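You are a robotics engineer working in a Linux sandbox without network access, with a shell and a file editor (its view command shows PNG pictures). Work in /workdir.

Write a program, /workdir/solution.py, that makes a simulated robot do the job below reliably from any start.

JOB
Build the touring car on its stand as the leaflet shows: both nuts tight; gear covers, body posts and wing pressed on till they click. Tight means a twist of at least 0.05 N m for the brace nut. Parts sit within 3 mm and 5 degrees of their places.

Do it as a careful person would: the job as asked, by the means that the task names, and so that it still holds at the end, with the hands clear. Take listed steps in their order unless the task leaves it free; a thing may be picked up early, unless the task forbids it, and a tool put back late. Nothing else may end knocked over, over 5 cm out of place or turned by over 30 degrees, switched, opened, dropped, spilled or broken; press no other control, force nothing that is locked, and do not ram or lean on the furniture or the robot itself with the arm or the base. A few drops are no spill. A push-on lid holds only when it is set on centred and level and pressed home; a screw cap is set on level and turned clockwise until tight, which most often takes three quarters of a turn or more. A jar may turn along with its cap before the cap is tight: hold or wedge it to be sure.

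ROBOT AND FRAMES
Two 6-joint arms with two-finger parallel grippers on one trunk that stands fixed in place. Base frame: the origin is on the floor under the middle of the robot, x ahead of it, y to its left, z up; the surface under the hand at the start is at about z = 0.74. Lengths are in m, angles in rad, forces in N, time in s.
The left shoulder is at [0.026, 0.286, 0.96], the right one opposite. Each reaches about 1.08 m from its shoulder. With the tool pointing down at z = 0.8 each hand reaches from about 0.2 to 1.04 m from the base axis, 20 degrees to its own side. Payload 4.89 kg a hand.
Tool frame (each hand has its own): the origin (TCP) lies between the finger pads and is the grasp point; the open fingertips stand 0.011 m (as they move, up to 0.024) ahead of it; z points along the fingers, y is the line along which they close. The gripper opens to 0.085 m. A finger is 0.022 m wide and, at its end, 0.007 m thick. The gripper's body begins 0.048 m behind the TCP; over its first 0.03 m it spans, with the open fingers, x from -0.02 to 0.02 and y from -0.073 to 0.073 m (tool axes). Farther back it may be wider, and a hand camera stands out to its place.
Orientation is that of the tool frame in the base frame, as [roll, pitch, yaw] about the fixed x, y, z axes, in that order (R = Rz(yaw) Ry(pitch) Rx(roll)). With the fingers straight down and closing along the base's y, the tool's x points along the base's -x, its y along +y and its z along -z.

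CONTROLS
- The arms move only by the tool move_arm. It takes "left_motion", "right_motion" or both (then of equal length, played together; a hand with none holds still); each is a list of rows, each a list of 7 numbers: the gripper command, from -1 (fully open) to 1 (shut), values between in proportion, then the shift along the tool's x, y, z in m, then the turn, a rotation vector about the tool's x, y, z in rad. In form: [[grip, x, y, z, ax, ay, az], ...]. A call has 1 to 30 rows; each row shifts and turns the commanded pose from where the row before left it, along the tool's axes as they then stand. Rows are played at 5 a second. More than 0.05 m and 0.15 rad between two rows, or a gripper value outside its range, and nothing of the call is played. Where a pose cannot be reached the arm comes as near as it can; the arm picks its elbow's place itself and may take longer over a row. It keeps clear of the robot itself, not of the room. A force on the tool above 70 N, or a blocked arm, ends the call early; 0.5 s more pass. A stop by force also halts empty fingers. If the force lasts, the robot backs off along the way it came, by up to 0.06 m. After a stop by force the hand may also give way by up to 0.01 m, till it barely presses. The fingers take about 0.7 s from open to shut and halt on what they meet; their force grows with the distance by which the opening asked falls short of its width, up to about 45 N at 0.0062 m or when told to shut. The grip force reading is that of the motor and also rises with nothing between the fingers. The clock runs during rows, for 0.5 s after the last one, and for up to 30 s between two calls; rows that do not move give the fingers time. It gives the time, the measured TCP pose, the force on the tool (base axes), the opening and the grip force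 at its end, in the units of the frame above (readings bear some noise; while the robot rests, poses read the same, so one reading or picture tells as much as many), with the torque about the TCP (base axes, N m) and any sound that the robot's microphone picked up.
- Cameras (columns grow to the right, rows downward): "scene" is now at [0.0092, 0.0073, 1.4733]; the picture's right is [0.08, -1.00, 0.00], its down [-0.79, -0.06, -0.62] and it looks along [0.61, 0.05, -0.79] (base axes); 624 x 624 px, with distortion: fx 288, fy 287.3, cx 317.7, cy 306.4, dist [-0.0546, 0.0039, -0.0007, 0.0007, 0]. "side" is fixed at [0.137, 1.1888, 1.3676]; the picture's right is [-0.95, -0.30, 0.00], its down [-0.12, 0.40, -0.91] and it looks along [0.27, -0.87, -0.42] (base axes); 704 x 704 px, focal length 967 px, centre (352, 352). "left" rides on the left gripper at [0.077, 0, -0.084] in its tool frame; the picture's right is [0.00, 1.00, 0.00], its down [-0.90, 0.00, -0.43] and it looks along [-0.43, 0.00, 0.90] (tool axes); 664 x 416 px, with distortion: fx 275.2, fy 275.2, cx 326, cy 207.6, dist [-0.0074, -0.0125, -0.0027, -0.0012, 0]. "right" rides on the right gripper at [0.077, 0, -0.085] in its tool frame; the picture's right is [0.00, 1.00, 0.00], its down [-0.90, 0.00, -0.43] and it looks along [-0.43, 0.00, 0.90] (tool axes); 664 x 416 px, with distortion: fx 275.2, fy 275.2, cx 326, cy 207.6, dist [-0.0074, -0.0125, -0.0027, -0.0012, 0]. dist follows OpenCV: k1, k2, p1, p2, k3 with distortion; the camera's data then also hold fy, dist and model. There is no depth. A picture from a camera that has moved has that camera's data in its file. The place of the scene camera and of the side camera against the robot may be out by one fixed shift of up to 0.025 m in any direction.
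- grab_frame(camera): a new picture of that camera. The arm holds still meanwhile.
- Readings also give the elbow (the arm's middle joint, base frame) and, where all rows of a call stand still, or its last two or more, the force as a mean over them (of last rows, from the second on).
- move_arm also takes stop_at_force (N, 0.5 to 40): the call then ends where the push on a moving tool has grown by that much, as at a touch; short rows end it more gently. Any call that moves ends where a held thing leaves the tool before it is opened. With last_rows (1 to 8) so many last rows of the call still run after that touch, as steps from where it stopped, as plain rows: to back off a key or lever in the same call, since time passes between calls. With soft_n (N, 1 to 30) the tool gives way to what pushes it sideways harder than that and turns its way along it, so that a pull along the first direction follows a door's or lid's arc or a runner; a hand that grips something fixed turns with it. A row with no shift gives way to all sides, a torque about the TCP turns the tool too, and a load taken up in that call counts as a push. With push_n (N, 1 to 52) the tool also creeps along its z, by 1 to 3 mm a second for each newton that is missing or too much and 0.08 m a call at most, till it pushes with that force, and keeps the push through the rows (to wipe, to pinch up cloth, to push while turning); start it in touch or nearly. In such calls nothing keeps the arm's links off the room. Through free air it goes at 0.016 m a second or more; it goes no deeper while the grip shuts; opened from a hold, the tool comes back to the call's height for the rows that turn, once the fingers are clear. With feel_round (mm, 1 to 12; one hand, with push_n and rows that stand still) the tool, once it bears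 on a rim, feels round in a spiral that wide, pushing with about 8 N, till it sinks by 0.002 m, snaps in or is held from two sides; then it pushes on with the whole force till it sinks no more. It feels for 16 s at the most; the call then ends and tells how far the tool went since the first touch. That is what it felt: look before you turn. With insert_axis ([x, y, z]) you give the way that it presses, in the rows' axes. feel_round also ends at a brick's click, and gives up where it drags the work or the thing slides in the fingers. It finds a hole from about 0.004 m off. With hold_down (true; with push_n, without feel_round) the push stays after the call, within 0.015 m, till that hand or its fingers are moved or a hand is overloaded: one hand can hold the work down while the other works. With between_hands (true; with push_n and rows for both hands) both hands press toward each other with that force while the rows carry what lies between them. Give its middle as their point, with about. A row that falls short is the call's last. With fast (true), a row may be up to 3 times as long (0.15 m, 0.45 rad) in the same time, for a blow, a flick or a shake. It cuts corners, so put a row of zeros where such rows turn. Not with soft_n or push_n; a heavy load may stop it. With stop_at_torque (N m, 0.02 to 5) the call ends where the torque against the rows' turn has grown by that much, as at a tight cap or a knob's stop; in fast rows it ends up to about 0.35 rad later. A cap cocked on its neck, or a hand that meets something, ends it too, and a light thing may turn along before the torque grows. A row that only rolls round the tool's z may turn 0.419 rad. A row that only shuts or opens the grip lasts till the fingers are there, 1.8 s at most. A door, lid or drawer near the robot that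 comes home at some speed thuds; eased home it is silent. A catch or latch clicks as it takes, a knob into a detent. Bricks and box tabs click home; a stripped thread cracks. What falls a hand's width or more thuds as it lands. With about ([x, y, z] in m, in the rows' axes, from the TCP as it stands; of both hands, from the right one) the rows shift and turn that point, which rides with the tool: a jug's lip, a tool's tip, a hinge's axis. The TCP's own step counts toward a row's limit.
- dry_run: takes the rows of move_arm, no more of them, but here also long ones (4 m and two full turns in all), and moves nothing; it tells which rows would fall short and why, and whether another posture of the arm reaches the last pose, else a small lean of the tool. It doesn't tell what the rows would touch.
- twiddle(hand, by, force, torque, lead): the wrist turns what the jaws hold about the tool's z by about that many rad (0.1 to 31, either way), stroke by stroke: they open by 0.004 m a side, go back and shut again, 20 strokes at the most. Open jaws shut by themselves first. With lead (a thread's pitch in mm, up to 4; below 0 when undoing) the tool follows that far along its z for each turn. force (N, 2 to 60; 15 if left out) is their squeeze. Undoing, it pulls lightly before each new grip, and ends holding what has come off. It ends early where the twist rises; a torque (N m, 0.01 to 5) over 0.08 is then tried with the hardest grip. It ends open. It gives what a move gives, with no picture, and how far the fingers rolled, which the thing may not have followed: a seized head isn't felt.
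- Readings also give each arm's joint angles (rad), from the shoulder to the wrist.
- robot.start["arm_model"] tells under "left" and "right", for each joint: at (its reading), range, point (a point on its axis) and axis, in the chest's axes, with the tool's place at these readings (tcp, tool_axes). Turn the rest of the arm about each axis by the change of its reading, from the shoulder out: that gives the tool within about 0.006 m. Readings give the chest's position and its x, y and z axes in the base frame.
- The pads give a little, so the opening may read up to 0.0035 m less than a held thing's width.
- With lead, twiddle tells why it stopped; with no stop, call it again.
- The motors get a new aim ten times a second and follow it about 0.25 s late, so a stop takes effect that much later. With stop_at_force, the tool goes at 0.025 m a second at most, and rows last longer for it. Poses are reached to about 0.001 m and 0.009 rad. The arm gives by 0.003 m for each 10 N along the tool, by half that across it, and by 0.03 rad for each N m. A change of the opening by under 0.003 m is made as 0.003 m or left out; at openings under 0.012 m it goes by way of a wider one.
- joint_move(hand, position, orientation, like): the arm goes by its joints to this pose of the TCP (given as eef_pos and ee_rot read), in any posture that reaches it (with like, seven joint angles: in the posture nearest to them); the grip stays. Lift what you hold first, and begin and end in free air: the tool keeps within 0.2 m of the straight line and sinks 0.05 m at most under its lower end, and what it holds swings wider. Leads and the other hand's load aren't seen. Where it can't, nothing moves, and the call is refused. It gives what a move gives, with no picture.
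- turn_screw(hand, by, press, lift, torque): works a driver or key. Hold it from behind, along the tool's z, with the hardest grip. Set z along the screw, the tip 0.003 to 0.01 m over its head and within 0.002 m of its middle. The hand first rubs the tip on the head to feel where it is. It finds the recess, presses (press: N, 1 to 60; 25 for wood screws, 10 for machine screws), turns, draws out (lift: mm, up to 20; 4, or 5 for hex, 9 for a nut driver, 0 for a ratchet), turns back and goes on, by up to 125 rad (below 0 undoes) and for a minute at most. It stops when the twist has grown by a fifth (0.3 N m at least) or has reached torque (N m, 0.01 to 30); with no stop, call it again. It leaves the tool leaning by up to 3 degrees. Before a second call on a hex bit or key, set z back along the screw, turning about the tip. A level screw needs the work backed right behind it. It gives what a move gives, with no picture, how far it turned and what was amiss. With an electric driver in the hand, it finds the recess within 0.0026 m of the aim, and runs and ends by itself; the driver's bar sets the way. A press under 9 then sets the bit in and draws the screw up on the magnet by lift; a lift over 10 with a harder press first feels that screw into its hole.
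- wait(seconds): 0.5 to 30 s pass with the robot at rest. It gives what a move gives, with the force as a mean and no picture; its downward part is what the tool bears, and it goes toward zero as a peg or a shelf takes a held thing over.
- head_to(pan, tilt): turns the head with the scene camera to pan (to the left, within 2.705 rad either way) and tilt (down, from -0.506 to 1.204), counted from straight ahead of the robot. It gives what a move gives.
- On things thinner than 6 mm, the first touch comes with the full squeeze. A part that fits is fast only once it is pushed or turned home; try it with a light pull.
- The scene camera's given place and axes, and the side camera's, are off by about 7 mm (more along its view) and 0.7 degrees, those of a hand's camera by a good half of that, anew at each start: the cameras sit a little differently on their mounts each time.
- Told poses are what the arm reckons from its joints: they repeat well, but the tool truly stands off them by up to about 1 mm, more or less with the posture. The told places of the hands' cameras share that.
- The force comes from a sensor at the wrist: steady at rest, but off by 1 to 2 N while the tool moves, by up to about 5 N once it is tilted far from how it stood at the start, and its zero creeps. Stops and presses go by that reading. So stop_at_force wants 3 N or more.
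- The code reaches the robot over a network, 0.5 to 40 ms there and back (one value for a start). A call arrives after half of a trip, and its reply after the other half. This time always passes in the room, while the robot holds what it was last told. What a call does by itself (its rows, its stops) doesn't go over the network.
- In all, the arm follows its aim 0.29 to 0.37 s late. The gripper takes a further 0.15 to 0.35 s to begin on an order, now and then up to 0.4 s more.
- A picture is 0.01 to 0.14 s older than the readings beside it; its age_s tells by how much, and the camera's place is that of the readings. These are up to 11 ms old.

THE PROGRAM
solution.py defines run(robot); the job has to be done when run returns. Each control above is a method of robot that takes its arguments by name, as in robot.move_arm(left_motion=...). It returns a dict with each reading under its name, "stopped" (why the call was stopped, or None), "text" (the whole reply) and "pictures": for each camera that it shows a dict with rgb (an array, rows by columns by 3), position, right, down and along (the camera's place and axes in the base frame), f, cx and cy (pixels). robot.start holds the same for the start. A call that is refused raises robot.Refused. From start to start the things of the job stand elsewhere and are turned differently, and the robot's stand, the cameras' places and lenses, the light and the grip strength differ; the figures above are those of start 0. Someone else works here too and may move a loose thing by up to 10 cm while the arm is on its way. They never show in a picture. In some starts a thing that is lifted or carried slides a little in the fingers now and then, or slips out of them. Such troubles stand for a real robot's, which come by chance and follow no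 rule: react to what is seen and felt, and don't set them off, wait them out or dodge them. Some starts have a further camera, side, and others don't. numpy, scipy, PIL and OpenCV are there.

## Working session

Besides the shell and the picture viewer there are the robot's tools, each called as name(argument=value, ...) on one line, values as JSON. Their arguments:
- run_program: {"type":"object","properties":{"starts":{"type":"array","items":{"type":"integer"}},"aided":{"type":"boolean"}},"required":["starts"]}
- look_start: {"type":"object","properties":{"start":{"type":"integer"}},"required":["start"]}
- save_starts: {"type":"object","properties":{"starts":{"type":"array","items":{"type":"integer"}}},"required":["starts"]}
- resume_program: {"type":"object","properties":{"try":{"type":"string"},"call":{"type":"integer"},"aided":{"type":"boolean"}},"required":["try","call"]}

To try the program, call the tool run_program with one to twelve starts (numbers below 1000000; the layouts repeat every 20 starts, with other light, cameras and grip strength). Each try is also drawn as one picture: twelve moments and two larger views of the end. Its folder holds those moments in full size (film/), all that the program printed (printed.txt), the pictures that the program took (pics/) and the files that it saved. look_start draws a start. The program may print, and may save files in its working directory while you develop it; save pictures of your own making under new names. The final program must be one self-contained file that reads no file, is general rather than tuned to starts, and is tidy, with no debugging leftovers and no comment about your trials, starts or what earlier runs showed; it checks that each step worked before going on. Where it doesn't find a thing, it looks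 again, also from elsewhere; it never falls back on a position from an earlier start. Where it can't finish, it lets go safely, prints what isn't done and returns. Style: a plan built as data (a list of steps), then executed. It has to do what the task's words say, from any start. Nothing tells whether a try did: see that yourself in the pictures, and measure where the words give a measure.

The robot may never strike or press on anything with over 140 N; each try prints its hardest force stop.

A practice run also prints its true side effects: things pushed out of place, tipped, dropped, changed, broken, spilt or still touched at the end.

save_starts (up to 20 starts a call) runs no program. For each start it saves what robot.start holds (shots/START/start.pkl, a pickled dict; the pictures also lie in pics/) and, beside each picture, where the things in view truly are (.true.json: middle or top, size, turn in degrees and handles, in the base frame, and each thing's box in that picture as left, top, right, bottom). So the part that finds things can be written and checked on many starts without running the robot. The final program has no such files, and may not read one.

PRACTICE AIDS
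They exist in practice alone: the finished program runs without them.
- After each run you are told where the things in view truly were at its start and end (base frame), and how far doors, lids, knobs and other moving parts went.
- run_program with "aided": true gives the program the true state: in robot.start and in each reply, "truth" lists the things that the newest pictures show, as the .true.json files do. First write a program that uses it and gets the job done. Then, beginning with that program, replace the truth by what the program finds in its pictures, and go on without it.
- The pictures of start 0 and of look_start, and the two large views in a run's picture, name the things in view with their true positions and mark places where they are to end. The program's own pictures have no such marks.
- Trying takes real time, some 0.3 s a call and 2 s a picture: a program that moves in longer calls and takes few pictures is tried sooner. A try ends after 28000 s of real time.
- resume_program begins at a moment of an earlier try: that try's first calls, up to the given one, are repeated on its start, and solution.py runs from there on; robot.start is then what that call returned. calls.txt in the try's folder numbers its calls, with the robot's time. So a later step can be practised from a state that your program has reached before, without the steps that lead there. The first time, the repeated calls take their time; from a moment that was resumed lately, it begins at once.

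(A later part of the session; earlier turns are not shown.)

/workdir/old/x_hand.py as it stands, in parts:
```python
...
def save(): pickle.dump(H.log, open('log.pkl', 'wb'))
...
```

```bash
cd /workdir && cat src/c_view.py src/e_find.py
```

```text
# ---------------------------------------------------------------------------
# Pictures, and fitting a shape to the edges in them
# ---------------------------------------------------------------------------

def told_pose(picture):
    u, _, vt = np.linalg.svd(np.array([picture['right'], picture['down'], picture['along']]).T)
    return pose_of(np.array(picture['position']) * 1000, u @ vt)


# Each colour's palest and deepest tint against the mat's (log red/green, log blue/green), how far a pixel may
# stray to the side of these, and the range of its log brightness.
COLOURS = dict(
    purple=((0.08, 0.17), (0.66, 1.24), 0.12, (-1.6, 0.7)),
    yellow=((0.13, -0.48), (0.36, -2.4), 0.12, (-1.3, 0.9)),
    brass=((0.08, -0.28), (0.37, -1.35), 0.125, (-1.6, 0.7)),
    orange=((0.62, -0.08), (0.82, -1.9), 0.25, (-1.6, 0.9)),
    cream=((0.044, -0.066), (0.15, -0.23), 0.045, (-0.7, 0.7)),
    red=((0.36, 0.07), (2.7, 0.48), 0.2, (-1.8, 0.8)),
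    green=((-0.33, -0.27), (-3.5, -2.6), 0.33, (-2.1, 0.7)),
    teal=((-0.36, 0.01), (-2.0, 0.04), 0.16, (-1.5, 0.7)),
    blue=((-0.1, 0.22), (-0.8, 1.24), 0.22, (-1.6, 0.7)),
    white=((0.014, 0.029), (0.075, 0.163), 0.04, (-0.7, 2.0)),
    grey=((0.007, 0.028), (0.048, 0.192), 0.055, (-1.5, -0.02)),
    black=((0.0, 0.0), (0.075, 0.3), 0.12, (-9.0, -0.45)),
)


def ramp(values, middle, width):
    return (0.5 + (values - middle) / width).clip(0, 1)


class View:
    """A picture of a hand's camera; clear marks the pixels that the fingers leave free."""

    def __init__(self, picture, hand):
        self.hand, self.rgb = hand, np.asarray(picture['rgb'], np.uint8)
        self.focal = np.array([picture['f'], picture.get('fy', picture['f'])])
        self.centre = np.array([picture['cx'], picture['cy']])
        self.dist = np.array(picture.get('dist', np.zeros(5)), float)
        self.tool = told_pose(picture) @ inverse(hand.told_mount)
        self.size = np.array(self.rgb.shape[1::-1])
        fingers = np.zeros(self.rgb.shape[:2], np.uint8)
        for solid in gripper_shape(round(np.clip(hand.opening, 0, OPEN))).solids:
            fill(fingers, self.project(moved(inverse(hand.mount), solid.corners)), 1)
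        margin = 5 if hand.calibrated else 41
        self.clear = cv2.dilate(fingers, np.ones((margin, margin), np.uint8)) == 0
        self.tints, self.maps = None, {}

    @property
    def pose(self):
        return self.tool @ self.hand.mount

    def project(self, points):
        """Pixels of points given in the camera's frame; far outside the picture for those it can't see."""
        flat = (points[:, :2] / np.maximum(points[:, 2:], 1e-3)).clip(-9, 9)
        k1, k2, p1, p2, _ = self.dist
        r2 = np.minimum(np.square(flat).sum(axis=1, keepdims=True), 2.8)
        skew = np.array([p2, p1])
        return (flat * (1 + r2 * (k1 + k2 * r2) + 2 * flat @ skew[:, None]) + r2 * skew) * self.focal + self.centre

    def pixels(self, points):
        return self.project(moved(inverse(self.pose), points))

    def shows(self, pixels, margin=3):
        inside = ((pixels >= margin) & (pixels < self.size - 1 - margin)).all(axis=1)
        column, row = np.rint(pixels[inside]).astype(int).T
        inside[inside] = self.clear[row, column]
        return inside

    def colour(self, name):
        """How much each pixel looks like that colour (0 to 255)."""
        if self.tints is None:
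            logs = np.log(cv2.GaussianBlur(self.rgb.astype(np.float32), (0, 0), 0.7) / self.hand.mat_colour + 0.05)
            tints = np.stack([logs[..., 0] - logs[..., 1], logs[..., 2] - logs[..., 1], logs.max(axis=2)])
            mat = tints[:, (np.hypot(tints[0], tints[1]) < 0.025) & (tints[2] > -0.6)]
            if mat.shape[1] > 8000:
                tints -= (np.median(mat, axis=1) - [0, 0, 0.05])[:, None, None]
            self.tints = tints.astype(np.float16)
        if name not in self.maps:
            pale, deep, stray, (darkest, brightest) = COLOURS[name]
            red, blue, light = self.tints.astype(np.float32) - np.float32([*pale, 0])[:, None, None]
            a, b = unit(np.subtract(deep, pale)).tolist()
            along, aside = red * a + blue * b, np.abs(red * b - blue * a)
            likeness = (ramp(along, 0, 0.5 * stray) * ramp(-along, -math.dist(pale, deep), stray)
                        * ramp(-aside, -stray, 0.8 * stray) * ramp(light, darkest, 0.3) * ramp(-light, -brightest, 0.3))
            self.maps[name] = (255 * likeness).astype(np.uint8)
        return self.maps[name]

    def edges(self):
        """For eight directions, how clearly an edge runs that way near each pixel, against its surroundings."""
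        smooth = cv2.GaussianBlur(self.rgb.astype(np.float32), (0, 0), 0.6)
        right, down = (cv2.Scharr(smooth, -1, *order, scale=1 / 32) for order in ((1, 0), (0, 1)))
        products = [(a * b).sum(axis=2) for a, b in ((down, down), (right, down), (right, right))]
        maps = []
        for angle in np.arange(8) * math.pi / 8:
            c, s = math.cos(angle), math.sin(angle)
            across = products[0] * c * c - products[1] * 2 * c * s + products[2] * s * s
            square = np.maximum(across - 4 * (products[0] + products[2] - across), 0)
            normal = cv2.line(np.zeros((3, 3), np.uint8), *[(1 - k * round(s), 1 + k * round(c)) for k in (-1, 1)], 1)
            crest = square / (square + 64) * (across >= cv2.dilate(across, normal))
            near = np.minimum(cv2.GaussianBlur(crest, (0, 0), 1.3) * 3.3, 1)
            maps.append(((near - 0.7 * cv2.blur(near, (15, 15)) - 0.1) * self.clear).astype(np.float16))
        return np.pad(maps, ((0, 0), (1, 1), (1, 1)))

    def ground_point(self, pixel, height):
        """Where the ray through the pixel meets the level plane at that height."""
        matrix = np.array([[self.focal[0], 0, self.centre[0]], [0, self.focal[1], self.centre[1]], [0, 0, 1]])
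        flat = cv2.undistortPoints(np.array([[pixel]], float), matrix, self.dist)[0, 0]
        ray, eye = self.pose[:3, :3] @ [*flat, 1], self.pose[:3, 3]
        return eye + ray * (height - eye[2]) / min(ray[2], -1e-3)


def fill(canvas, pixels, value):
    cv2.fillConvexPoly(canvas, cv2.convexHull((pixels * 16).astype(np.int32)), value, cv2.LINE_8, 4)


def find_edges(image, pixels, normals, reach):
    """For each pixel the signed way along its normal to the likeliest edge, and that edge's strength."""
    step = 0.5 if reach < 5 else 1.0
    ways = np.arange(-reach - 1 - step, reach + 1 + step + 0.01, step)
    spots = pixels[:, None] + ways[None, :, None] * normals[:, None]
    along = normals[:, None, ::-1] * [1, -1]
    profile = sum(cv2.remap(image, (spots + s * along).astype(np.float32), None, cv2.INTER_CUBIC,
                            borderMode=cv2.BORDER_REPLICATE).astype(np.float32) for s in (-1, 0, 1)) / 3
    slope = np.linalg.norm(profile[:, 2:] - profile[:, :-2], axis=2) / (2 * step)
    left, middle, right = slope[:, :-2], slope[:, 1:-1], slope[:, 2:]
    ways = ways[2:-2]
    merit = np.where((middle >= left) & (middle > right), middle * np.exp(-(ways / reach) ** 2), 0)
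    rows, best = np.arange(len(pixels)), merit.argmax(axis=1)
    left, middle, right = left[rows, best], middle[rows, best], right[rows, best]
    fine = (0.5 * (right - left) / np.maximum(2 * middle - left - right, 1e-6)).clip(-0.5, 0.5)
    return ways[best] + fine * step, np.where(merit[rows, best] > 0, middle, 0)


def edges_in_view(shape, pose, view, others):
    """The shape's edge samples that the view shows, given other shapes at their poses."""
    eye = view.pose[:3, 3]
    index = shape.edges_seen(moved(inverse(pose), eye))
    index = index[view.shows(view.pixels(moved(pose, shape.points[index])))]
    for other, at in others:
        to_other = inverse(at)
        index = index[~other.hides(moved(to_other, eye), moved(to_other @ pose, shape.points[index]))]
    return index


def edge_rows(shape, pose, view, index, reach):
    """Linear equations for a step of the pose that brings these edge samples onto the picture's edges."""
    local = inverse(view.pose) @ pose
    points = moved(local, shape.traces[index])
    pixels = view.project(points)
    rates = np.stack([view.project(points + 0.01 * axis) - pixels for axis in local[:3, :3].T], axis=2) * 100
    normals = unit(np.einsum('ijk,ik->ij', rates, shape.tangents[index]))[:, ::-1] * [1, -1]
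    pull = np.einsum('ij,ijk->ik', normals, rates)
    return np.c_[pull, np.cross(shape.points[index], pull)], *find_edges(view.rgb, pixels, normals, reach)


def fit(shape, pose, views, spread, others=(), axes=np.eye(3), reaches=(4, 3, 2, 1.5, 1.5)):
    """The pose that matches the pictures' edges, and how well each edge sample agrees (0 to 1).
    spread says how far the shape's middle may shift along the axes and turn about them."""
    to_axes = axes.T @ pose[:3, :3]
    stiffness = np.block([[to_axes, to_axes @ np.cross(np.eye(3), shape.middle).T], [np.zeros((3, 3)), to_axes]])
    stiffness /= np.array(spread)[:, None]
    start, prior = pose, stiffness.T @ stiffness
    for turn_number, reach in enumerate(reaches):
        if turn_number % 2 == 0:
            seen = [(view, edges_in_view(shape, pose, view, others)) for view in views]
        found = [edge_rows(shape, pose, view, index, reach) for view, index in seen if len(index)]
        if not found:
            return start, np.zeros(1)
        rows, ways, strength = map(np.concatenate, zip(*found))
        step = np.zeros(6)
        for scale in (0.8, 0.5, 0.35, 0.3):
            miss = (ways - rows @ step) / max(scale * reach, 0.7)
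            weight = strength ** 2 / (strength ** 2 + 64) / (1 + miss ** 2) ** 2
            step = np.linalg.solve(rows.T @ (rows * weight[:, None]) + prior,
                                   rows.T @ (weight * ways) + prior @ offset(pose, start))
        pose = nudged(pose, step)
    return pose, weight


def grid(*spans):
    """The points of a grid about zero; each span is a half length and a step."""
    return np.array(list(itertools.product(*[np.linspace(-half, half, 2 * round(half / step) + 1) for half, step in spans])))


def sweep(shape, poses, shifts, views, others, count):
    """Of all these poses under all these shifts, so many that match the views' edges best, no two of them alike."""
    found = []
    for pose in poses:
        scores = np.zeros(len(shifts))
        for view in views:
            eye, index = inverse(view.pose), edges_in_view(shape, pose, view, others)
            stride = len(index) // 160 + 1
            points = moved(eye @ pose, shape.traces[index[::stride]])
            runs = view.project(points + shape.tangents[index[::stride]] @ (eye @ pose)[:3, :3].T) - view.project(points)
            ways = np.rint(np.arctan2(runs[:, 1], runs[:, 0]) * 8 / math.pi).astype(int) % 8
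            pixels = view.project((points + (shifts @ eye[:3, :3].T)[:, None]).reshape(-1, 3))
            column, row = np.rint(pixels + 1).clip(0, view.size + 1).astype(int).T.reshape(2, len(shifts), -1)
            scores += view.edges[ways, row, column].sum(axis=1, dtype=float) * stride
        found += [(scores[k], shifted(pose, shifts[k])) for k in np.argsort(-scores)[:30]]
    best, corners = [], shape.corners[::len(shape.corners) // 12 + 1]
    for _, pose in sorted(found, key=lambda pair: -pair[0]):
        if len(best) < count and all(np.abs(moved(pose, corners) - moved(other, corners)).max() > 2.5 for other in best):
            best.append(pose)
    return best
# ---------------------------------------------------------------------------
# Finding parts by their colours
# ---------------------------------------------------------------------------

RING = np.ones((7, 7), np.uint8)
LIKELY, SURE = 0.46, 0.55


def covered(view, things, height):
    """The pixels taken by the fingers and by those solids of the things that stand higher than the height."""
    canvas = np.zeros(view.clear.shape, np.uint8)
    for shape, pose in things:
        corners = moved(pose, shape.corners)
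        local = moved(inverse(view.pose), corners)
        pixels = view.project(local)
        for span in shape.spans:
            if corners[span, 2].max() > height and local[span, 2].min() > 5:
                fill(canvas, pixels[span], 1)
    return (cv2.dilate(canvas, np.ones((5, 5), np.uint8)) > 0) | ~view.clear


class Likeness:
    """Scores poses of a shape near a place by painting it into views: the overlap of its colours with those
    seen (0 to 1), where the key colour counts most. Channel 0 of the maps holds any of its colours, channel 1
    the key colour and the last two the others."""

    def __init__(self, shape, key, views, things, place, grain=1.1):
        self.shape = shape
        colours = [key] + sorted({s.colour for s in shape.solids} - {key})
        self.paints = [(255, *(255 * (c == s.colour) for c in colours)) for s in shape.solids]
        self.views = []
        for view in views:
            maps = np.dstack([view.colour(c) for c in (colours * 4)[:4]])[..., [3, 0, 1, 2]].copy()
            maps[..., 0] = maps.max(axis=2) * ~covered(view, things, -math.inf)
            maps[covered(view, things, place[2])] = (0, 90, 90, 90)
            detail = view.focal[0] / np.linalg.norm(view.pose[:3, 3] - place)
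            scale = min(1, 1 / (detail * grain))
            maps = cv2.resize(maps, None, fx=scale, fy=scale, interpolation=cv2.INTER_AREA)
            self.views.append((view, inverse(view.pose), maps, scale, (detail * scale) ** -2))

    def __call__(self, pose, count=None):
        matched, total = np.zeros(2), np.full(2, 1e-9)
        for view, to_camera, maps, scale, weight in self.views[:count]:
            local = to_camera @ pose
            pixels = (view.project(moved(local, self.shape.corners)) + 0.5) * scale - 0.5
            left, top, width, height = cv2.boundingRect(pixels.astype(np.float32)) + np.array([-3, -3, 6, 6])
            if max(width, height) > 1000:
                return 0
            pixels = ((pixels - (left, top)) * 16).astype(np.int32)
            canvas = np.zeros((height, width, 4), np.uint8)
            for k in np.argsort(-np.square(moved(local, self.shape.centres)).sum(axis=1)):
                cv2.fillConvexPoly(canvas, cv2.convexHull(pixels[self.shape.spans[k]]), self.paints[k], cv2.LINE_8, 4)
            area = np.array(cv2.sumElems(canvas)[:2])
            seen = maps[max(0, top):max(0, top + height), max(0, left):max(0, left + width)]
            canvas = canvas[max(0, -top):, max(0, -left):][:seen.shape[0], :seen.shape[1]]
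            sums, inside, spilt = np.zeros(4), 0, 0
            if seen.size:
                sums, inside = np.array(cv2.sumElems(seen & canvas)), cv2.sumElems(canvas)[:2]
                spilt = cv2.sumElems(seen & seen[..., :1] & cv2.dilate(canvas, RING) & ~canvas)[:2]
            matched += weight * ([sums[1:].sum(), sums[1]] + 0.35 * (area - inside))
            total += weight * (area + spilt)
        return (matched / total).mean()

    def slide(self, pose, eye, rises):
        """The best of the poses that lie higher by these rises on the ray to the eye."""
        ray = eye - moved(pose, self.shape.middle)
        return max((shifted(pose, rise * ray / ray[2]) for rise in rises), key=self)

    def climb(self, pose, steps, freedoms, axes=None):
        """The best pose nearby, as (score, pose). Freedoms 0 to 2 are shifts along the axes (level ones unless
        given) and 3 to 5 turns about them."""
        if axes is None:
            long = pose[:3, np.argmax((self.shape.high - self.shape.low) * np.hypot(pose[0, :3], pose[1, :3]))]
            axes = turn(Z, math.atan2(long[1], long[0]))
        frame = pose_of(moved(pose, self.shape.middle), axes)
        riding = inverse(frame) @ pose
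        squares = np.square(np.ptp(moved(riding, self.shape.corners), axis=0))
        moves = np.diag(1 / np.r_[1, 1, 1, np.sqrt(squares.sum() - squares) / 3 + 4])
        best = self(pose)
        for step in steps:
            for _ in range(6):
                before = best
                for freedom in freedoms:
                    for _ in range(2):
                        trial = nudged(frame, step * moves[freedom])
                        if (score := self(trial @ riding)) > best:
                            frame, best = trial, score
                            break
                        moves[freedom] *= -1
                if best < before + 0.004:
                    break
        return best, frame @ riding


def blobs(kind, view, things, height):
    """Places at that height where the view shows a patch of the part's key colour, of about its size."""
    mask = (view.colour(kind.key) > 110) & ~covered(view, things, height - 5)
    mask = cv2.morphologyEx(mask.astype(np.uint8), cv2.MORPH_OPEN, np.ones((3, 3), np.uint8))
    _, _, stats, centres = cv2.connectedComponentsWithStats(mask)
    found = []
    for count, centre in zip(stats[1:, cv2.CC_STAT_AREA], centres[1:]):
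        if count > 12:
            place = view.ground_point(centre, height)
            ray = moved(inverse(view.pose), place)
            share = count * ray[2] ** 3 / np.linalg.norm(ray) / view.focal.prod() / kind.key_area
            if 0.15 < share < 3.5:
                found.append((abs(math.log(share)), place, view, centre))
    return found


def best_views(views, place, things, count):
    """Up to so many views that show the place well, from different sides."""
    rays = {}
    for view in views:
        eye = view.pose[:3, 3]
        around = place + 9 * np.vstack([np.eye(3), -np.eye(3)[:2]])
        seen = view.shows(view.pixels(around))
        for shape, pose in things:
            seen &= ~shape.hides(moved(inverse(pose), eye), moved(inverse(pose), around), slack=12)
        if seen.sum() > 1:
            rays[view] = (place - eye, seen.mean())
    chosen = []

    def worth(view):
        ray, seen = rays[view]
        novel = min([angle_between(ray, rays[other][0]) for other in chosen] + [0.5])
        return seen ** 2 * (0.2 + novel) / np.linalg.norm(ray) ** 2

    while len(chosen) < min(count, len(rays)):
        chosen.append(max((view for view in rays if view not in chosen), key=worth))
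    return chosen


def resting_guesses(kind, view, pixel, level):
    """All the ways in which the part can lie at that level with its key colour at the pixel."""
    guesses = []
    for up in kind.ups:
        x, y, _ = view.ground_point(pixel, level + (kind.key_point - kind.shape.corners).dot(up).max())
        round_top = kind.spin is not None and abs(kind.spin @ up) > 0.99
        yaws = np.arange(0, 1 if round_top else 180 if kind.twin and abs(up[2]) > 0.99 else 360, 15) * DEG
        guesses += [kind.resting(up, yaw, [x, y, level]) for yaw in yaws]
    return guesses


def hole_evidence(shape, pose, views):
    """Whether the views show a dark spot wherever a small hole of the shape faces them (-1 to 1)."""
    evidence, ring = [], np.array([(math.cos(k), math.sin(k), 0) for k in range(6)])
    for view, (centre, normal, diameter) in itertools.product(views, shape.marks):
        eye, centre = moved(inverse(pose), view.pose[:3, 3]), np.array([centre], float)
        if diameter < 9 and unit(eye - centre[0]) @ normal > 0.25 and not shape.hides(eye, centre)[0]:
            pixels = view.pixels(moved(pose, centre + np.vstack([0.2 * ring, 0.85 * ring]) @ swing(Z, normal).T * diameter))
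            if view.shows(pixels).all():
                column, row = np.rint(pixels).astype(int).T
                inner, outer = np.log(view.rgb[row, column] + 10.0).mean(axis=1).reshape(2, -1)
                evidence.append(2 * ramp(np.sort(outer)[1] - inner.min(), 0.35, 0.4) - 1)
    return sum(evidence) / max(len(evidence), len(views))


def patchiness(kind, pose, views):
    """How unevenly lit the part's top is in all the views that face it (0 to 1); a flat lid is lit evenly."""
    x, y, z = kind.shape.high
    spots, spreads = moved(pose, grid((x - 3, 1), (y - 3, 1), (0, 1)) + z * Z), []
    for view in views:
        pixels = view.pixels(spots)
        column, row = np.rint(pixels[view.shows(pixels)]).astype(int).T
        shades = view.rgb[row, column][view.colour(kind.key)[row, column] > 60].sum(axis=1)
        if len(shades) > len(spots) / 2 and unit(view.pose[:3, 3] - pose[:3, 3]) @ pose[:3, 2] > 0.3:
            spreads.append(np.ptp(np.log(np.percentile(shades, (5, 75)) + 10)))
    return ramp(np.min(spreads), 0.42, 0.25) if spreads else 0


def recognise(kind, views, bench, things, guesses, eye, rises=range(-12, 17, 4)):
    """The guess that matches best once it is refined, as (score, pose); the guesses look right from the eye but
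    may be off in height. The part is taken to lie in one of its resting ways, upright above all, unless
    another pose matches clearly better."""
    likeness = Likeness(kind.shape, kind.key, views, things, moved(guesses[0], kind.shape.middle))
    ranked = sorted(((likeness(pose, 2), pose) for pose in guesses), key=lambda pair: -pair[0])
    lifted, first = max(((likeness.slide(pose, eye, rises), pose) for _, pose in ranked[:6]), key=lambda pair: likeness(pair[0]))
    if abs((way := lifted[:3, 3] - first[:3, 3])[2]) > 5:
        ranked += [(likeness(pose, 2), pose) for pose in (shifted(guess, way) for guess in guesses)]
        ranked.sort(key=lambda pair: -pair[0])
    starts = []
    for score, pose in ranked:
        kin = [other for other in starts if kind.apart(pose[2, :3], other[2, :3]) < 5 * DEG]
        if (score > max(0.15, (0.7 if kin else 0.55) * ranked[0][0]) and len(kin) < 2 + 2 * (len(starts) < 6)
                and all(misfit(kind, pose, other)[1] > 40 * DEG or abs(pose[2, 3] - other[2, 3]) > 5 for other in kin)):
            starts.append(pose)
    flat = sorted((likeness.climb(pose, (3, 1.5), (0, 1, 5)) for pose in starts), key=lambda pair: -pair[0])
    flat = [pose for rank, (score, pose) in enumerate(flat) if score > max(0.25, flat[0][0] - 0.16)
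            and (rank < 3 or all(kind.apart(pose[2, :3], other[2, :3]) > 5 * DEG for _, other in flat[:rank]))]
    chosen = flat[:2] + [pose for pose in flat[2:] if pose[2, 2] > 0.99][:1]
    raised = [likeness.climb(likeness.slide(pose, eye, (0, -3, 3, -6, 6)), (1.5,), (2, 0, 1, 5))[1] for pose in chosen]
    tilted = [likeness.climb(pose, (3, 1.5), (3, 4, 2, 0, 1, 5))[1] for pose in raised]
    swept = []
    if flat and kind.shape.radius < 20:
        centred = [shifted(pose, (moved(flat[0], kind.key_point) - moved(pose, kind.key_point)) * [1, 1, 0]) for pose in guesses]
        swept = sweep(kind.shape, centred, grid((2.1, 0.7), (2.1, 0.7), (2, 1)), views, things, 4)
    fits = [fit(kind.shape, pose, views, (3, 3, 3, tilt, tilt, 0.15), things)
            for poses, tilt in ((flat + raised + swept, 1e-4), (raised + tilted, 0.15)) for pose in poses]
    results, edges = [(0, guesses[0])], max([len(agreement) for _, agreement in fits], default=1)
    for pose, agreement in fits:
        up, support = pose[2, :3], gap(kind.shape, pose, [(ROOM, bench.mat)] + things, 4, enough=-5)
        score = 0.5 * (likeness(pose) + 0.3 + (agreement - 0.3).sum() / edges) - 0.02 * max(0, abs(support) - 1.5)
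        score += 0.025 + 0.02 * any(kind.apart(up, rest) < 0.3 * DEG for rest in kind.ups) + (0.05 if kind.plain else 0.012) * (up[2] - 1)
        score -= 0.12 * patchiness(kind, pose, views) if kind.hollow else 0
        results.append((score + 0.04 * hole_evidence(kind.shape, pose, views), pose))
    return max(results, key=lambda pair: pair[0])


def alike(kind, pose, other):
    """The pose, turned within the part's symmetry to come nearest to the other."""
    options = [pose, pose @ pose_of(rot=turn(Z, math.pi))][:1 + kind.twin]
    if kind.spin is not None:
        options = [pose_of(p[:3, 3], swing(other[:3, :3] @ kind.spin, p[:3, :3] @ kind.spin) @ other[:3, :3]) for p in options]
    return max(options, key=lambda p: np.sum(p[:3, :3] * other[:3, :3]))


def misfit(kind, pose, other):
    """How far apart two poses of a part are: the distance of its middles and the angle."""
    pose = alike(kind, pose, other)
    return (np.linalg.norm(moved(pose, kind.shape.middle) - moved(other, kind.shape.middle)),
            np.linalg.norm(rotvec(inverse(other) @ pose)))


def search(kind, views, bench, things, count=1, raised=0, expected=None):
    """The likeliest poses of a part among the things as (score, pose), best first. raised is how far over
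    the mat it is thought to lie; an expected pose is tried first."""
    height = bench.mat[2, 3] + raised + kind.key_point[2] - kind.shape.low[2]
    seeds = [seed for view in views for seed in blobs(kind, view, things, height) if bench.holds(seed[1])]
    tried, results = [], []
    if expected is not None:
        key, lowest = moved(expected, kind.key_point), moved(expected, kind.shape.corners)[:, 2].min()
        level = lowest if lowest > bench.level(key) + 12 else bench.level(key)
        guesses = [expected] + resting_guesses(kind, views[0], views[0].pixels(key[None])[0], level)
        results.append(recognise(kind, views, bench, things, guesses, views[0].pose[:3, 3]))
    for _, place, view, pixel in sorted(seeds, key=lambda s: s[0] + np.linalg.norm(s[1] - s[2].pose[:3, 3]) / 150):
        if len(tried) > count + 7 or sum(score > SURE for score, _ in results) >= count:
            break
        explained = any(score > LIKELY and kind.shape.nearest(moved(inverse(pose), place[None]), 12) < 12
                        for score, pose in results)
        if not explained and all(np.linalg.norm(place - other) > 12 for other in tried):
            tried.append(place)
            if chosen := best_views(views, place, things, 3):
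                guesses = resting_guesses(kind, view, pixel, bench.level(place) + raised)
                results.append(recognise(kind, chosen, bench, things, guesses, view.pose[:3, 3]))
    distinct = []
    for score, pose in sorted(results, key=lambda pair: -pair[0]):
        if all(misfit(kind, pose, other)[0] > 10 for _, other in distinct):
            distinct.append((score, pose))
    return distinct


# ---------------------------------------------------------------------------
# The chassis, and the true places of the cameras
# ---------------------------------------------------------------------------

def spot_chassis(view, height):
    """The rough pose of the chassis, whose red studs stand out, and how well its edges agree (0 to 1)."""
    mask = (view.colour('red') > 110) & view.clear
    _, _, stats, centres = cv2.connectedComponentsWithStats(mask.astype(np.uint8))
    largest = np.argsort(-stats[1:, cv2.CC_STAT_AREA])[:14] + 1
    places = [view.ground_point(centres[k], height + 36) for k in largest]
    if not places:
        return None, 0
    likeness = Likeness(CHASSIS, 'red', [view], [], places[0], grain=3)
    guesses = [pose_of(place - 36 * Z, turn(Z, yaw * DEG)) @ pose_of((-x, -y, 0))
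               for place in places for yaw in range(-160, -19, 10) for x, y in ((-32, -35), (60, -35))]
    guesses = [pose for pose in guesses if view.shows(view.pixels(moved(pose, CHASSIS.centres))).mean() > 0.6]
    climbs = [likeness.climb(pose, (8, 4, 2), (0, 1, 5))[1] for pose in sorted(guesses, key=likeness)[-8:]]
    fits = [fit(CHASSIS, pose, [view], (5, 5, 1, 0.002, 0.002, 0.05), reaches=(6, 4, 3, 2, 1.5)) for pose in climbs]
    return max(((pose, agreement.mean()) for pose, agreement in fits), key=lambda pair: pair[1], default=(None, 0))


def calibrate(hand, views, car):
    """Corrects the place of the hand's camera so that its views agree about the chassis.
    Gives the chassis' pose and how far the views still disagree (1 is usual)."""
    def errors(steps):
        mount, pose = nudged(hand.told_mount, steps[:6]), nudged(car, steps[6:])
        apart = [offset(local, inverse(view.tool @ mount) @ pose) / np.repeat((0.4, 0.002), 3) for view, local in zip(views, seen)]
        return np.concatenate(apart + [steps / np.repeat((5, 0.01, 15, 0.03), 3)])

    steps = np.zeros(12)
    for reaches in ((8, 6, 4, 3, 2), (5, 3, 2, 1.5), (3, 2, 1.5, 1.5)):
        pose, seen = nudged(car, steps[6:]), []
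        for view in views:
            starts = [pose]
            if not steps.any():
                likeness = Likeness(CHASSIS, 'red', [view], [], pose[:3, 3] + 30 * Z)
                starts.append(likeness.climb(pose, (6, 3, 1.5), (0, 1, 2, 5))[1])
            fits = [fit(CHASSIS, start, [view], (5, 5, 5, 0.02, 0.02, 0.02), reaches=reaches) for start in starts]
            seen.append(inverse(view.pose) @ max(fits, key=lambda pair: pair[1].mean())[0])
        result = least_squares(errors, steps, loss='soft_l1', x_scale=np.repeat((1, 0.005, 1, 0.005), 3))
        steps, hand.mount = result.x, nudged(hand.told_mount, result.x[:6])
    return nudged(car, steps[6:]), math.sqrt(np.mean(result.fun[:-12] ** 2))


def mat_colour(views, mat):
    """The colour of the mat in these views, which all other colours are judged against."""
    spots = moved(mat, grid((340, 8), (160, 8), (0, 1)) - 76 * Y)
    samples = []
    for view in views:
        pixels = view.pixels(spots)
        column, row = np.rint(pixels[view.shows(pixels)]).astype(int).T
        samples.append(view.rgb[row, column])
    samples = np.vstack(samples).astype(np.float32)
    bright = samples[samples[:, 1] > np.percentile(samples[:, 1], 40)]
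    return np.median(bright / bright[:, 1:2], axis=0) * np.float32(np.percentile(bright[:, 1], 30))
```

```bash
cd /workdir && cat src/f_grasp.py
```

```text
# ---------------------------------------------------------------------------
# Choosing how to take a part and where to bring it
# ---------------------------------------------------------------------------

# Where the pads can bear on each part: the axis they close along and the box between them.
PINCHES = dict(
    battery=[(1, (-36, 36), (-15, 15), (2, 19)), (0, (-36, 36), (-15, 15), (2, 19)), (2, (-36, 36), (-15, 15), (0, 19))],
    brace=[(1, (-18, 18), (-4, 4), (4, 12)), (1, (-50, 50), (-7, 7), (0, 4))],
    nut=[(1, (-1, 1), (-8, 8), (3, 13)), (2, (-3, 3), (-3, 3), (0, 13))],
    control=[(1, (-15, 15), (-13, 13), (0, 18)), (0, (-15, 15), (-13, 13), (0, 20)), (2, (-15, 15), (-13, 13), (0, 20))],
    servo=[(1, (-7.5, 7.5), (-16, 16), (0, 27)), (0, (-7.5, 7.5), (-16, 16), (0, 27))],
    receiver=[(1, (-10, 10), (-13, 13), (2, 16)), (0, (-10, 10), (-13, 13), (2, 16)), (2, (-10, 10), (-13, 13), (0, 16))],
    motor=[(0, (-22, 32), (-5, 5), (-6, 6)), (1, (-22, 22), (-14, 14), (-1, 1))],
    axle=[(0, (-3, 3), ys, (-1, 1)) for ys in ((-58, -17), (17, 58))],
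    shaft=[(1, (-70, 50), (-3, 3), (-1, 1))],
    cover=[(1, (-26, 26), (-20, 20), (0, 12.5)), (0, (-26, 26), (-20, 20), (0, 12.5))],
    deck=[(1, (-20, 20), (-5, 5), (3, 13)), (1, (-60, 60), (-11, 11), (0, 3))],
    post=[(1, (-1, 1), (-6.5, 6.5), (0, 19)), (2, (-2, 2), (-2, 2), (0, 32))],
    wing=[(0, (-10.3, 20), (-46, 46), (21.5, 28)), (1, (-5.85, 5.85), (-9.4, 9.4), (0, 19))],
    bumper=[(0, (-14, 11), (-32, 32), (0, 16)), (2, (-10, 11), (-30, 30), (0, 16))],
)
HALF_TURN = pose_of(rot=turn(Z, math.pi))
APPROACH = 26  # how far from a part the hand takes its last look
STEEPEST = 56 * DEG  # the tool's greatest lean
CHANCE = np.random.default_rng(0)  # varies how parts are laid down, so that a second try differs from the first


@dataclass(eq=False)
class Grasp:
    """A pose of the tool in a part's frame, the width between the pads, and a cost for its weaknesses."""
    tool: np.ndarray
    width: float
    cost: float


@dataclass(eq=False)
class Move:
    """How a hand is to take a part that lies at the pose, and where it is to leave it: at the target, which is
    a resting place in the base frame if aside, else a seat in the car's frame."""
    hand: Hand
    pose: np.ndarray
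    grasp: Grasp
    opening: float
    pull: np.ndarray
    target: np.ndarray
    release: float
    aside: bool


@functools.cache
def grasps_at(kind, pinch, along):
    """The grasps of one pinch in which the fingers point along the given direction of the part."""
    axis, *spans = pinch
    close, width = np.eye(3)[axis], np.ptp(spans[axis])
    frame = np.c_[cross(close, along), close, along]
    grid = [[np.mean(span)] if k == axis else np.linspace(*span, round(np.ptp(span) / 1.5) + 1) for k, span in enumerate(spans)]
    (us, middles, vs), mass = (np.array(list(itertools.product(*grid))) @ frame).T, kind.mass_point @ frame
    start = np.clip(mass[0], us.min(), us.max()) if np.ptp(us) > 12 else us.mean()
    found = []
    for centre in start + np.array([0, -2, 2, -4, 4, -8, 8, -14, 14, -22, 22, -30, 30, -38, 38]):
        under = np.abs(us - centre) < 10
        for depth in (2.5, 3.5, 5, 6, 7, 9, 12, 16) if under.any() and np.ptp(us[under]) > min(5.5, np.ptp(us) - 0.1) else ():
            tip = vs[under].min() + depth
            held = under & (vs < tip - 0.9)
            u, v = us[held], vs[held]
            extent, bearing = math.hypot(u.max() - u.min(), v.max() - v.min()), u.mean()
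            cost = (0.09 * max(0, 9 - depth) ** 2 + 0.02 * depth + 25 / (extent + 2)
                    + 0.05 * (bearing - centre) ** 2 + 0.08 * abs(bearing - mass[0]))
            found.append(Grasp(pose_of(frame @ [centre, middles[0], tip - tip_reach(width)], frame), width, cost))
    return found


def grasps(kind, up):
    """The grasps in which the tool doesn't lean too far while that direction of the part points up."""
    found = []
    for pinch in PINCHES[kind.name]:
        for angle in range(0, 360, 15):
            along = turn(np.eye(3)[pinch[0]], angle * DEG) @ (X if pinch[0] == 2 else -Z)
            if along @ up < -math.cos(STEEPEST):
                found += grasps_at(kind, pinch, tuple(along))
    return found


@functools.cache
def encloses(kind, grasp):
    """Whether the fingers get round the part without touching it elsewhere."""
    return gap(gripper_shape(round(grasp.width + 2)), grasp.tool, [(kind.shape, np.eye(4))], 0.5) > 0.2


def equivalents(kind, pose):
    """The poses in which the part looks the same; one that is round about a level axis keeps its z up."""
    if kind.spin is None:
        return [pose, pose @ HALF_TURN][:1 + kind.twin]
    axis, top = pose[:3, :3] @ kind.spin, X if kind.spin[2] else Z
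    up = unit(np.cross(np.cross(axis, Z + 0.03 * X * (abs(axis[2]) > 0.99)), axis))
    level = pose_of(pose[:3, 3], np.c_[axis, up, np.cross(axis, up)] @ np.c_[kind.spin, top, np.cross(kind.spin, top)].T)
    if kind.spin[2]:
        return [level @ pose_of(rot=turn(Z, angle * DEG)) for angle in range(0, 360, 30 if abs(axis[2]) > 0.7 else 180)]
    return [level, level @ HALF_TURN][:1 + kind.twin]


def backed(tool):
    return tool @ pose_of(-APPROACH * Z)


def lean(tool):
    return math.acos(np.clip(-tool[2, 2], -1, 1))


def finger_room(tools, width, things, margins):
    """The best opening for the fingers at these tool poses and a cost for its tightness. The first of the things
    is the room, whose surfaces they may come nearer to."""
    def clearance(opening, others, least):
        for tool in tools:
            least = gap(gripper_shape(round(opening)), tool, others, least, enough=0.8) if least > 0.8 else least
        return least

    ground, play, opening = clearance(width, things[:1], 3), 0, width
    for margin in margins if ground > 0.8 and clearance(width, things[1:], 1) > 0.8 else ():
        if margin / 2 > play and width + margin <= OPEN and clearance(width + margin, things[:1], 1) > 0.8:
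            clear = clearance(width + margin, things[1:], min(margin / 2, 4))
            play, opening = max((play, opening), (clear + 0.01 * margin, width + margin))
    return opening, 6 / play + 3 / ground - 2.45 if play > 0.9 else math.inf


def arm_room(hand, tools, bench, things):
    """Whether the arm reaches the tool poses, and higher up, with its wrist and camera clear."""
    return (all(hand.reaches(tool, bench.mat[2, 3]) for tool in tools + [shifted(tools[-1], 50 * Z)])
            and all(gap(*shape, things, 7) > 6 for tool in tools for shape in hand.arm(tool)))


def way_out(kind, pose, things):
    """The level pull, mostly none, after which the part can be lifted freely."""
    def tightest(ways):
        return min(gap(kind.shape, shifted(pose, way), things, 2, enough=-3) for way in ways)

    rises, now = np.outer((3, 6, 12, 24), Z), tightest([Z])
    if tightest(rises) > min(now, 1.2) - 0.8:
        return np.zeros(3)
    for length in (4, 8, 12, 18, 26):
        pulls = [length * turn(Z, angle * DEG) @ X + Z for angle in range(0, 360, 30)]
        room, pull = max(((tightest(pull + rises), pull) for pull in pulls
                          if tightest([0.5 * pull, pull]) > min(now, 0.6) - 0.5), key=lambda pair: pair[0], default=(0, None))
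        if room > 1.9:
            return pull
    return np.zeros(3)


def edge_poses(bench, kind):
    """Poses in which a toppled part leans out over the mat's edge behind the car, so that a finger can get under it."""
    pose = kind.resting(kind.toppled, 0, np.zeros(3))
    corners = moved(pose, kind.shape.corners)
    x = MAT.corners[:, 0].max() - 2.5 - corners[corners[:, 2] < 0.5, 0].max()
    return [bench.mat @ shifted(pose, (x, y, 0)) for y in range(-130, 41, 10)]


def free_poses(bench, kind, up, things):
    """Poses in which the part lies on the mat with that side up, between the two arms and away from the car,
    the roomiest first. A tippy part is stood on its rear edge, from which it settles without rocking over."""
    if kind.tippy and up is kind.toppled:
        return edge_poses(bench, kind)
    up = turn(Y, -2.5 * DEG) @ up if kind.tippy and up is Z else up
    taken = KDTree(np.vstack([moved(inverse(bench.mat) @ at, shape.points[::3]) for shape, at in things[1:]])[:, :2])
    places, found = grid((294, 14), (77, 7), (0, 1)) - 154 * Y, []
    for yaw in range(0, 360, 45):
        pose = kind.resting(up, yaw * DEG, np.zeros(3))
        spots = places[:, None] + moved(pose, kind.shape.points[::len(kind.shape.points) // 40 + 1])
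        fine = ((bench.level(moved(bench.mat, spots)) == bench.mat[2, 3])
                & ((spots[..., 1] < -100) | (np.abs(spots[..., 0]) > 190))).all(axis=1)
        room = taken.query(spots[fine, :, :2])[0].min(axis=1).clip(0, 45)
        costs = 0.08 * np.abs(moved(bench.mat, places[fine])[:, 1]) - room + CHANCE.uniform(0, 8)
        found += [(costs[k], bench.mat @ shifted(pose, places[fine][k])) for k in np.argsort(costs)[:40] if room[k] > 6]
    return [pose for _, pose in sorted(found, key=lambda pair: pair[0])]


def restings(bench, things, poses, hand, kind, grasp):
    """A way to lay the part down in one of the poses, as (cost, pose, opening to let go).
    Where the fingers would meet the mat first, it is let go from a little higher."""
    release = min(OPEN, grasp.width + 10)
    for pose in poses:
        drop = max(0, bench.mat[2, 3] + 1 - lowest([(gripper_shape(round(grasp.width)), pose @ grasp.tool)]))
        target = shifted(pose, drop * Z)
        tools = [target @ grasp.tool, shifted(target @ grasp.tool, 20 * Z)]
        if drop > 7:
            break
        if (not bench.wariness(tools[0]) and arm_room(hand, tools, bench, things) and gap(kind.shape, target, things[1:], 6) > 5
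                and gap(gripper_shape(round(release)), tools[0], things[1:], 5) > 4):
            return [((4 if kind.tippy else 1.5) * drop, target, release)]
    return []


class Planner:
    """Finds the cheapest moves for a loose part."""

    def __init__(self, bench, hands, part):
        self.bench, self.hands, self.kind = bench, hands, part.kind
        self.things = bench.obstacles(but=part)
        self.pull = way_out(part.kind, part.pose, bench.things(but=part))
        poses = equivalents(part.kind, part.pose)
        self.options = [(grasp.cost + 5 * lean(pose @ grasp.tool) ** 2, pose, grasp)
                        for pose in poses[:(len(poses) + 1) // 2] for grasp in grasps(part.kind, pose[2, :3])]

    def to_seat(self, seat, fussy):
        """The move that brings the part straight to its seat, if there is one; if fussy, only with a firm grasp."""
        steepest = 1 * DEG if seat.screwed else 16 * DEG if fussy else 46 * DEG
        options = [(cost + 9 * lean(grasp.tool) ** 2, pose, grasp, seat) for cost, pose, grasp in self.options
                   if lean(grasp.tool) < steepest and grasp.cost < (6 if fussy else 12)
                   and not (seat.screwed and abs(grasp.tool[0, 3]) > 0.1)]
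        return self.cheapest(options, self.seatings, aside=False)

    def aside(self):
        """The move to a free place within reach of both hands, where the part lies upright, or else so that
        it can be turned upright from there."""
        bench, kind, things = self.bench, self.kind, self.things
        for ups in [[Z, kind.toppled], [-X], [-Z], [X, Y, -Y]] if kind.tippy else [[Z], [X, -X, Y, -Y]]:
            rests = [(up, free_poses(bench, kind, up, things)) for up in ups if any(kind.apart(up, rest) < 15 * DEG for rest in kind.ups)]
            options = [(cost + 5 * angle_between(-up, grasp.tool[:3, 2]) ** 2, pose, grasp, poses)
                       for cost, pose, grasp in self.options for up, poses in rests
                       if abs(up @ grasp.tool[:3, 1]) < 0.1 and up @ grasp.tool[:3, 2] < -math.cos(STEEPEST)]
            if move := self.cheapest(options, lambda hand, grasp, poses, _: restings(bench, things, poses, hand, kind, grasp), aside=True):
                return move
        return None

    def cheapest(self, options, ends, aside):
        best, bound = None, math.inf
        for cost, pose, grasp, end in sorted(options, key=lambda option: option[0]):
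            if cost + 1 > bound:
                break
            tool = pose @ grasp.tool
            takers = [(hand, flip) for hand in self.hands for flip in (np.eye(4), HALF_TURN)
                      if hand.reaches(tool @ flip, self.bench.mat[2, 3])]
            if not takers or not encloses(self.kind, grasp):
                continue
            way = [tool, backed(tool), shifted(tool, self.pull + 10 * Z)]
            opening, tightness = finger_room(way, grasp.width, self.things, (12, 7, 4))
            for hand, flip in takers:
                if cost + tightness < bound and arm_room(hand, [at @ flip for at in way], self.bench, self.things):
                    held = Grasp(grasp.tool @ flip, grasp.width, grasp.cost)
                    so_far = cost + tightness + hand.strain(tool @ flip) + self.bench.wariness(tool @ flip)
                    for more, target, release in ends(hand, held, end, bound - so_far):
                        if so_far + more < bound:
                            bound = so_far + more
                            best = Move(hand, pose, held, opening, self.pull, target, release, aside)
        return best

    def seatings(self, hand, grasp, seat, bound):
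        """A way to seat the part with this grasp, as (cost, pose in the car's frame, opening to let go)."""
        found = []
        for target in seat.poses:
            tool = target @ grasp.tool
            if hand.reaches(self.bench.car @ tool, self.bench.mat[2, 3]):
                eye = (tool @ hand.mount)[:3, 3]
                outlook = 0.015 * math.hypot(eye[0] - 0.7 * target[0, 3], eye[1]) + 0.02 * max(0, 70 - eye[2] + tool[2, 3])
                found.append((outlook + hand.strain(self.bench.car @ tool) + self.bench.wariness(self.bench.car @ tool), target))
        for cost, target in sorted(found, key=lambda pair: pair[0]):
            tools = [self.bench.car @ shifted(target, way) @ grasp.tool for way in [np.zeros(3), *seat.way]]
            if cost < bound:
                release, tightness = finger_room(tools, grasp.width, self.things, (8, 4))
                if cost + tightness < bound and arm_room(hand, tools, self.bench, self.things):
                    bound = cost + tightness
                    yield bound, target, release
```

```bash
cd /workdir && head -c 600 runs/023_start505/calls.txt; echo; ls tmp/*.png | head -40; python - <<'E'
from PIL import Image
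im=Image.open('start0/pics/000_side.png'); print(im.size)
E
ls runs/002_start1/pics runs/003_start0/pics | head -40
```

```text
1 2.3 s move_arm
2 4.3 s move_arm
3 4.4 s grab_frame
4 8.5 s move_arm
5 8.5 s grab_frame
6 11.2 s move_arm
7 11.2 s grab_frame
8 15.9 s move_arm
9 15.9 s grab_frame
10 18.5 s move_arm
11 18.5 s grab_frame
12 25.0 s move_arm
13 25.0 s grab_frame
14 27.9 s move_arm
15 27.9 s grab_frame
16 37.5 s move_arm
17 40.6 s move_arm
18 45.6 s move_arm
19 45.6 s grab_frame
20 48.3 s move_arm
21 48.3 s grab_frame
22 53.4 s move_arm
23 53.4 s grab_frame
24 56.5 s move_arm
25 56.5 s grab_frame
26 63.0 s move_arm
27 63.0 s grab_frame
28 66.1 s move_arm
29 66.1 s grab_frame
30 73.7 s move_arm
31 73.7 s grab_fra
tmp/a.png
tmp/b.png
tmp/b1.png
tmp/b2.png
tmp/b3.png
tmp/b4.png
tmp/left_a.png
(704, 704)
runs/002_start1/pics:
000_left.json
000_left.png
000_right.json
000_right.png
000_scene.json
000_scene.png
000_side.json
000_side.png

runs/003_start0/pics:
000_left.json
000_left.png
000_right.json
000_right.png
000_scene.json
000_scene.png
000_side.json
000_side.png
003_left.json
003_left.png
005_left.json
005_left.png
008_left.json
008_left.png
010_left.json
010_left.png
012_left.json
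012_left.png
014_left.json
014_left.png
017_left.json
017_left.png
```

```bash
cd /workdir && python - <<'E'
from PIL import Image
import glob
fs=sorted(glob.glob('runs/003_start0/pics/*left.png'))
o=Image.new('RGB',(332*5,208*((len(fs)+4)//5)))
for i,f in enumerate(fs): o.paste(Image.open(f).resize((332,208)),(332*(i%5),208*(i//5)))
o.save('tmp/a.png'); print([f[-12:-9] for f in fs], o.size)
E
```

```text
['000', '003', '005', '008', '010', '012', '014', '017'] (1660, 416)
```

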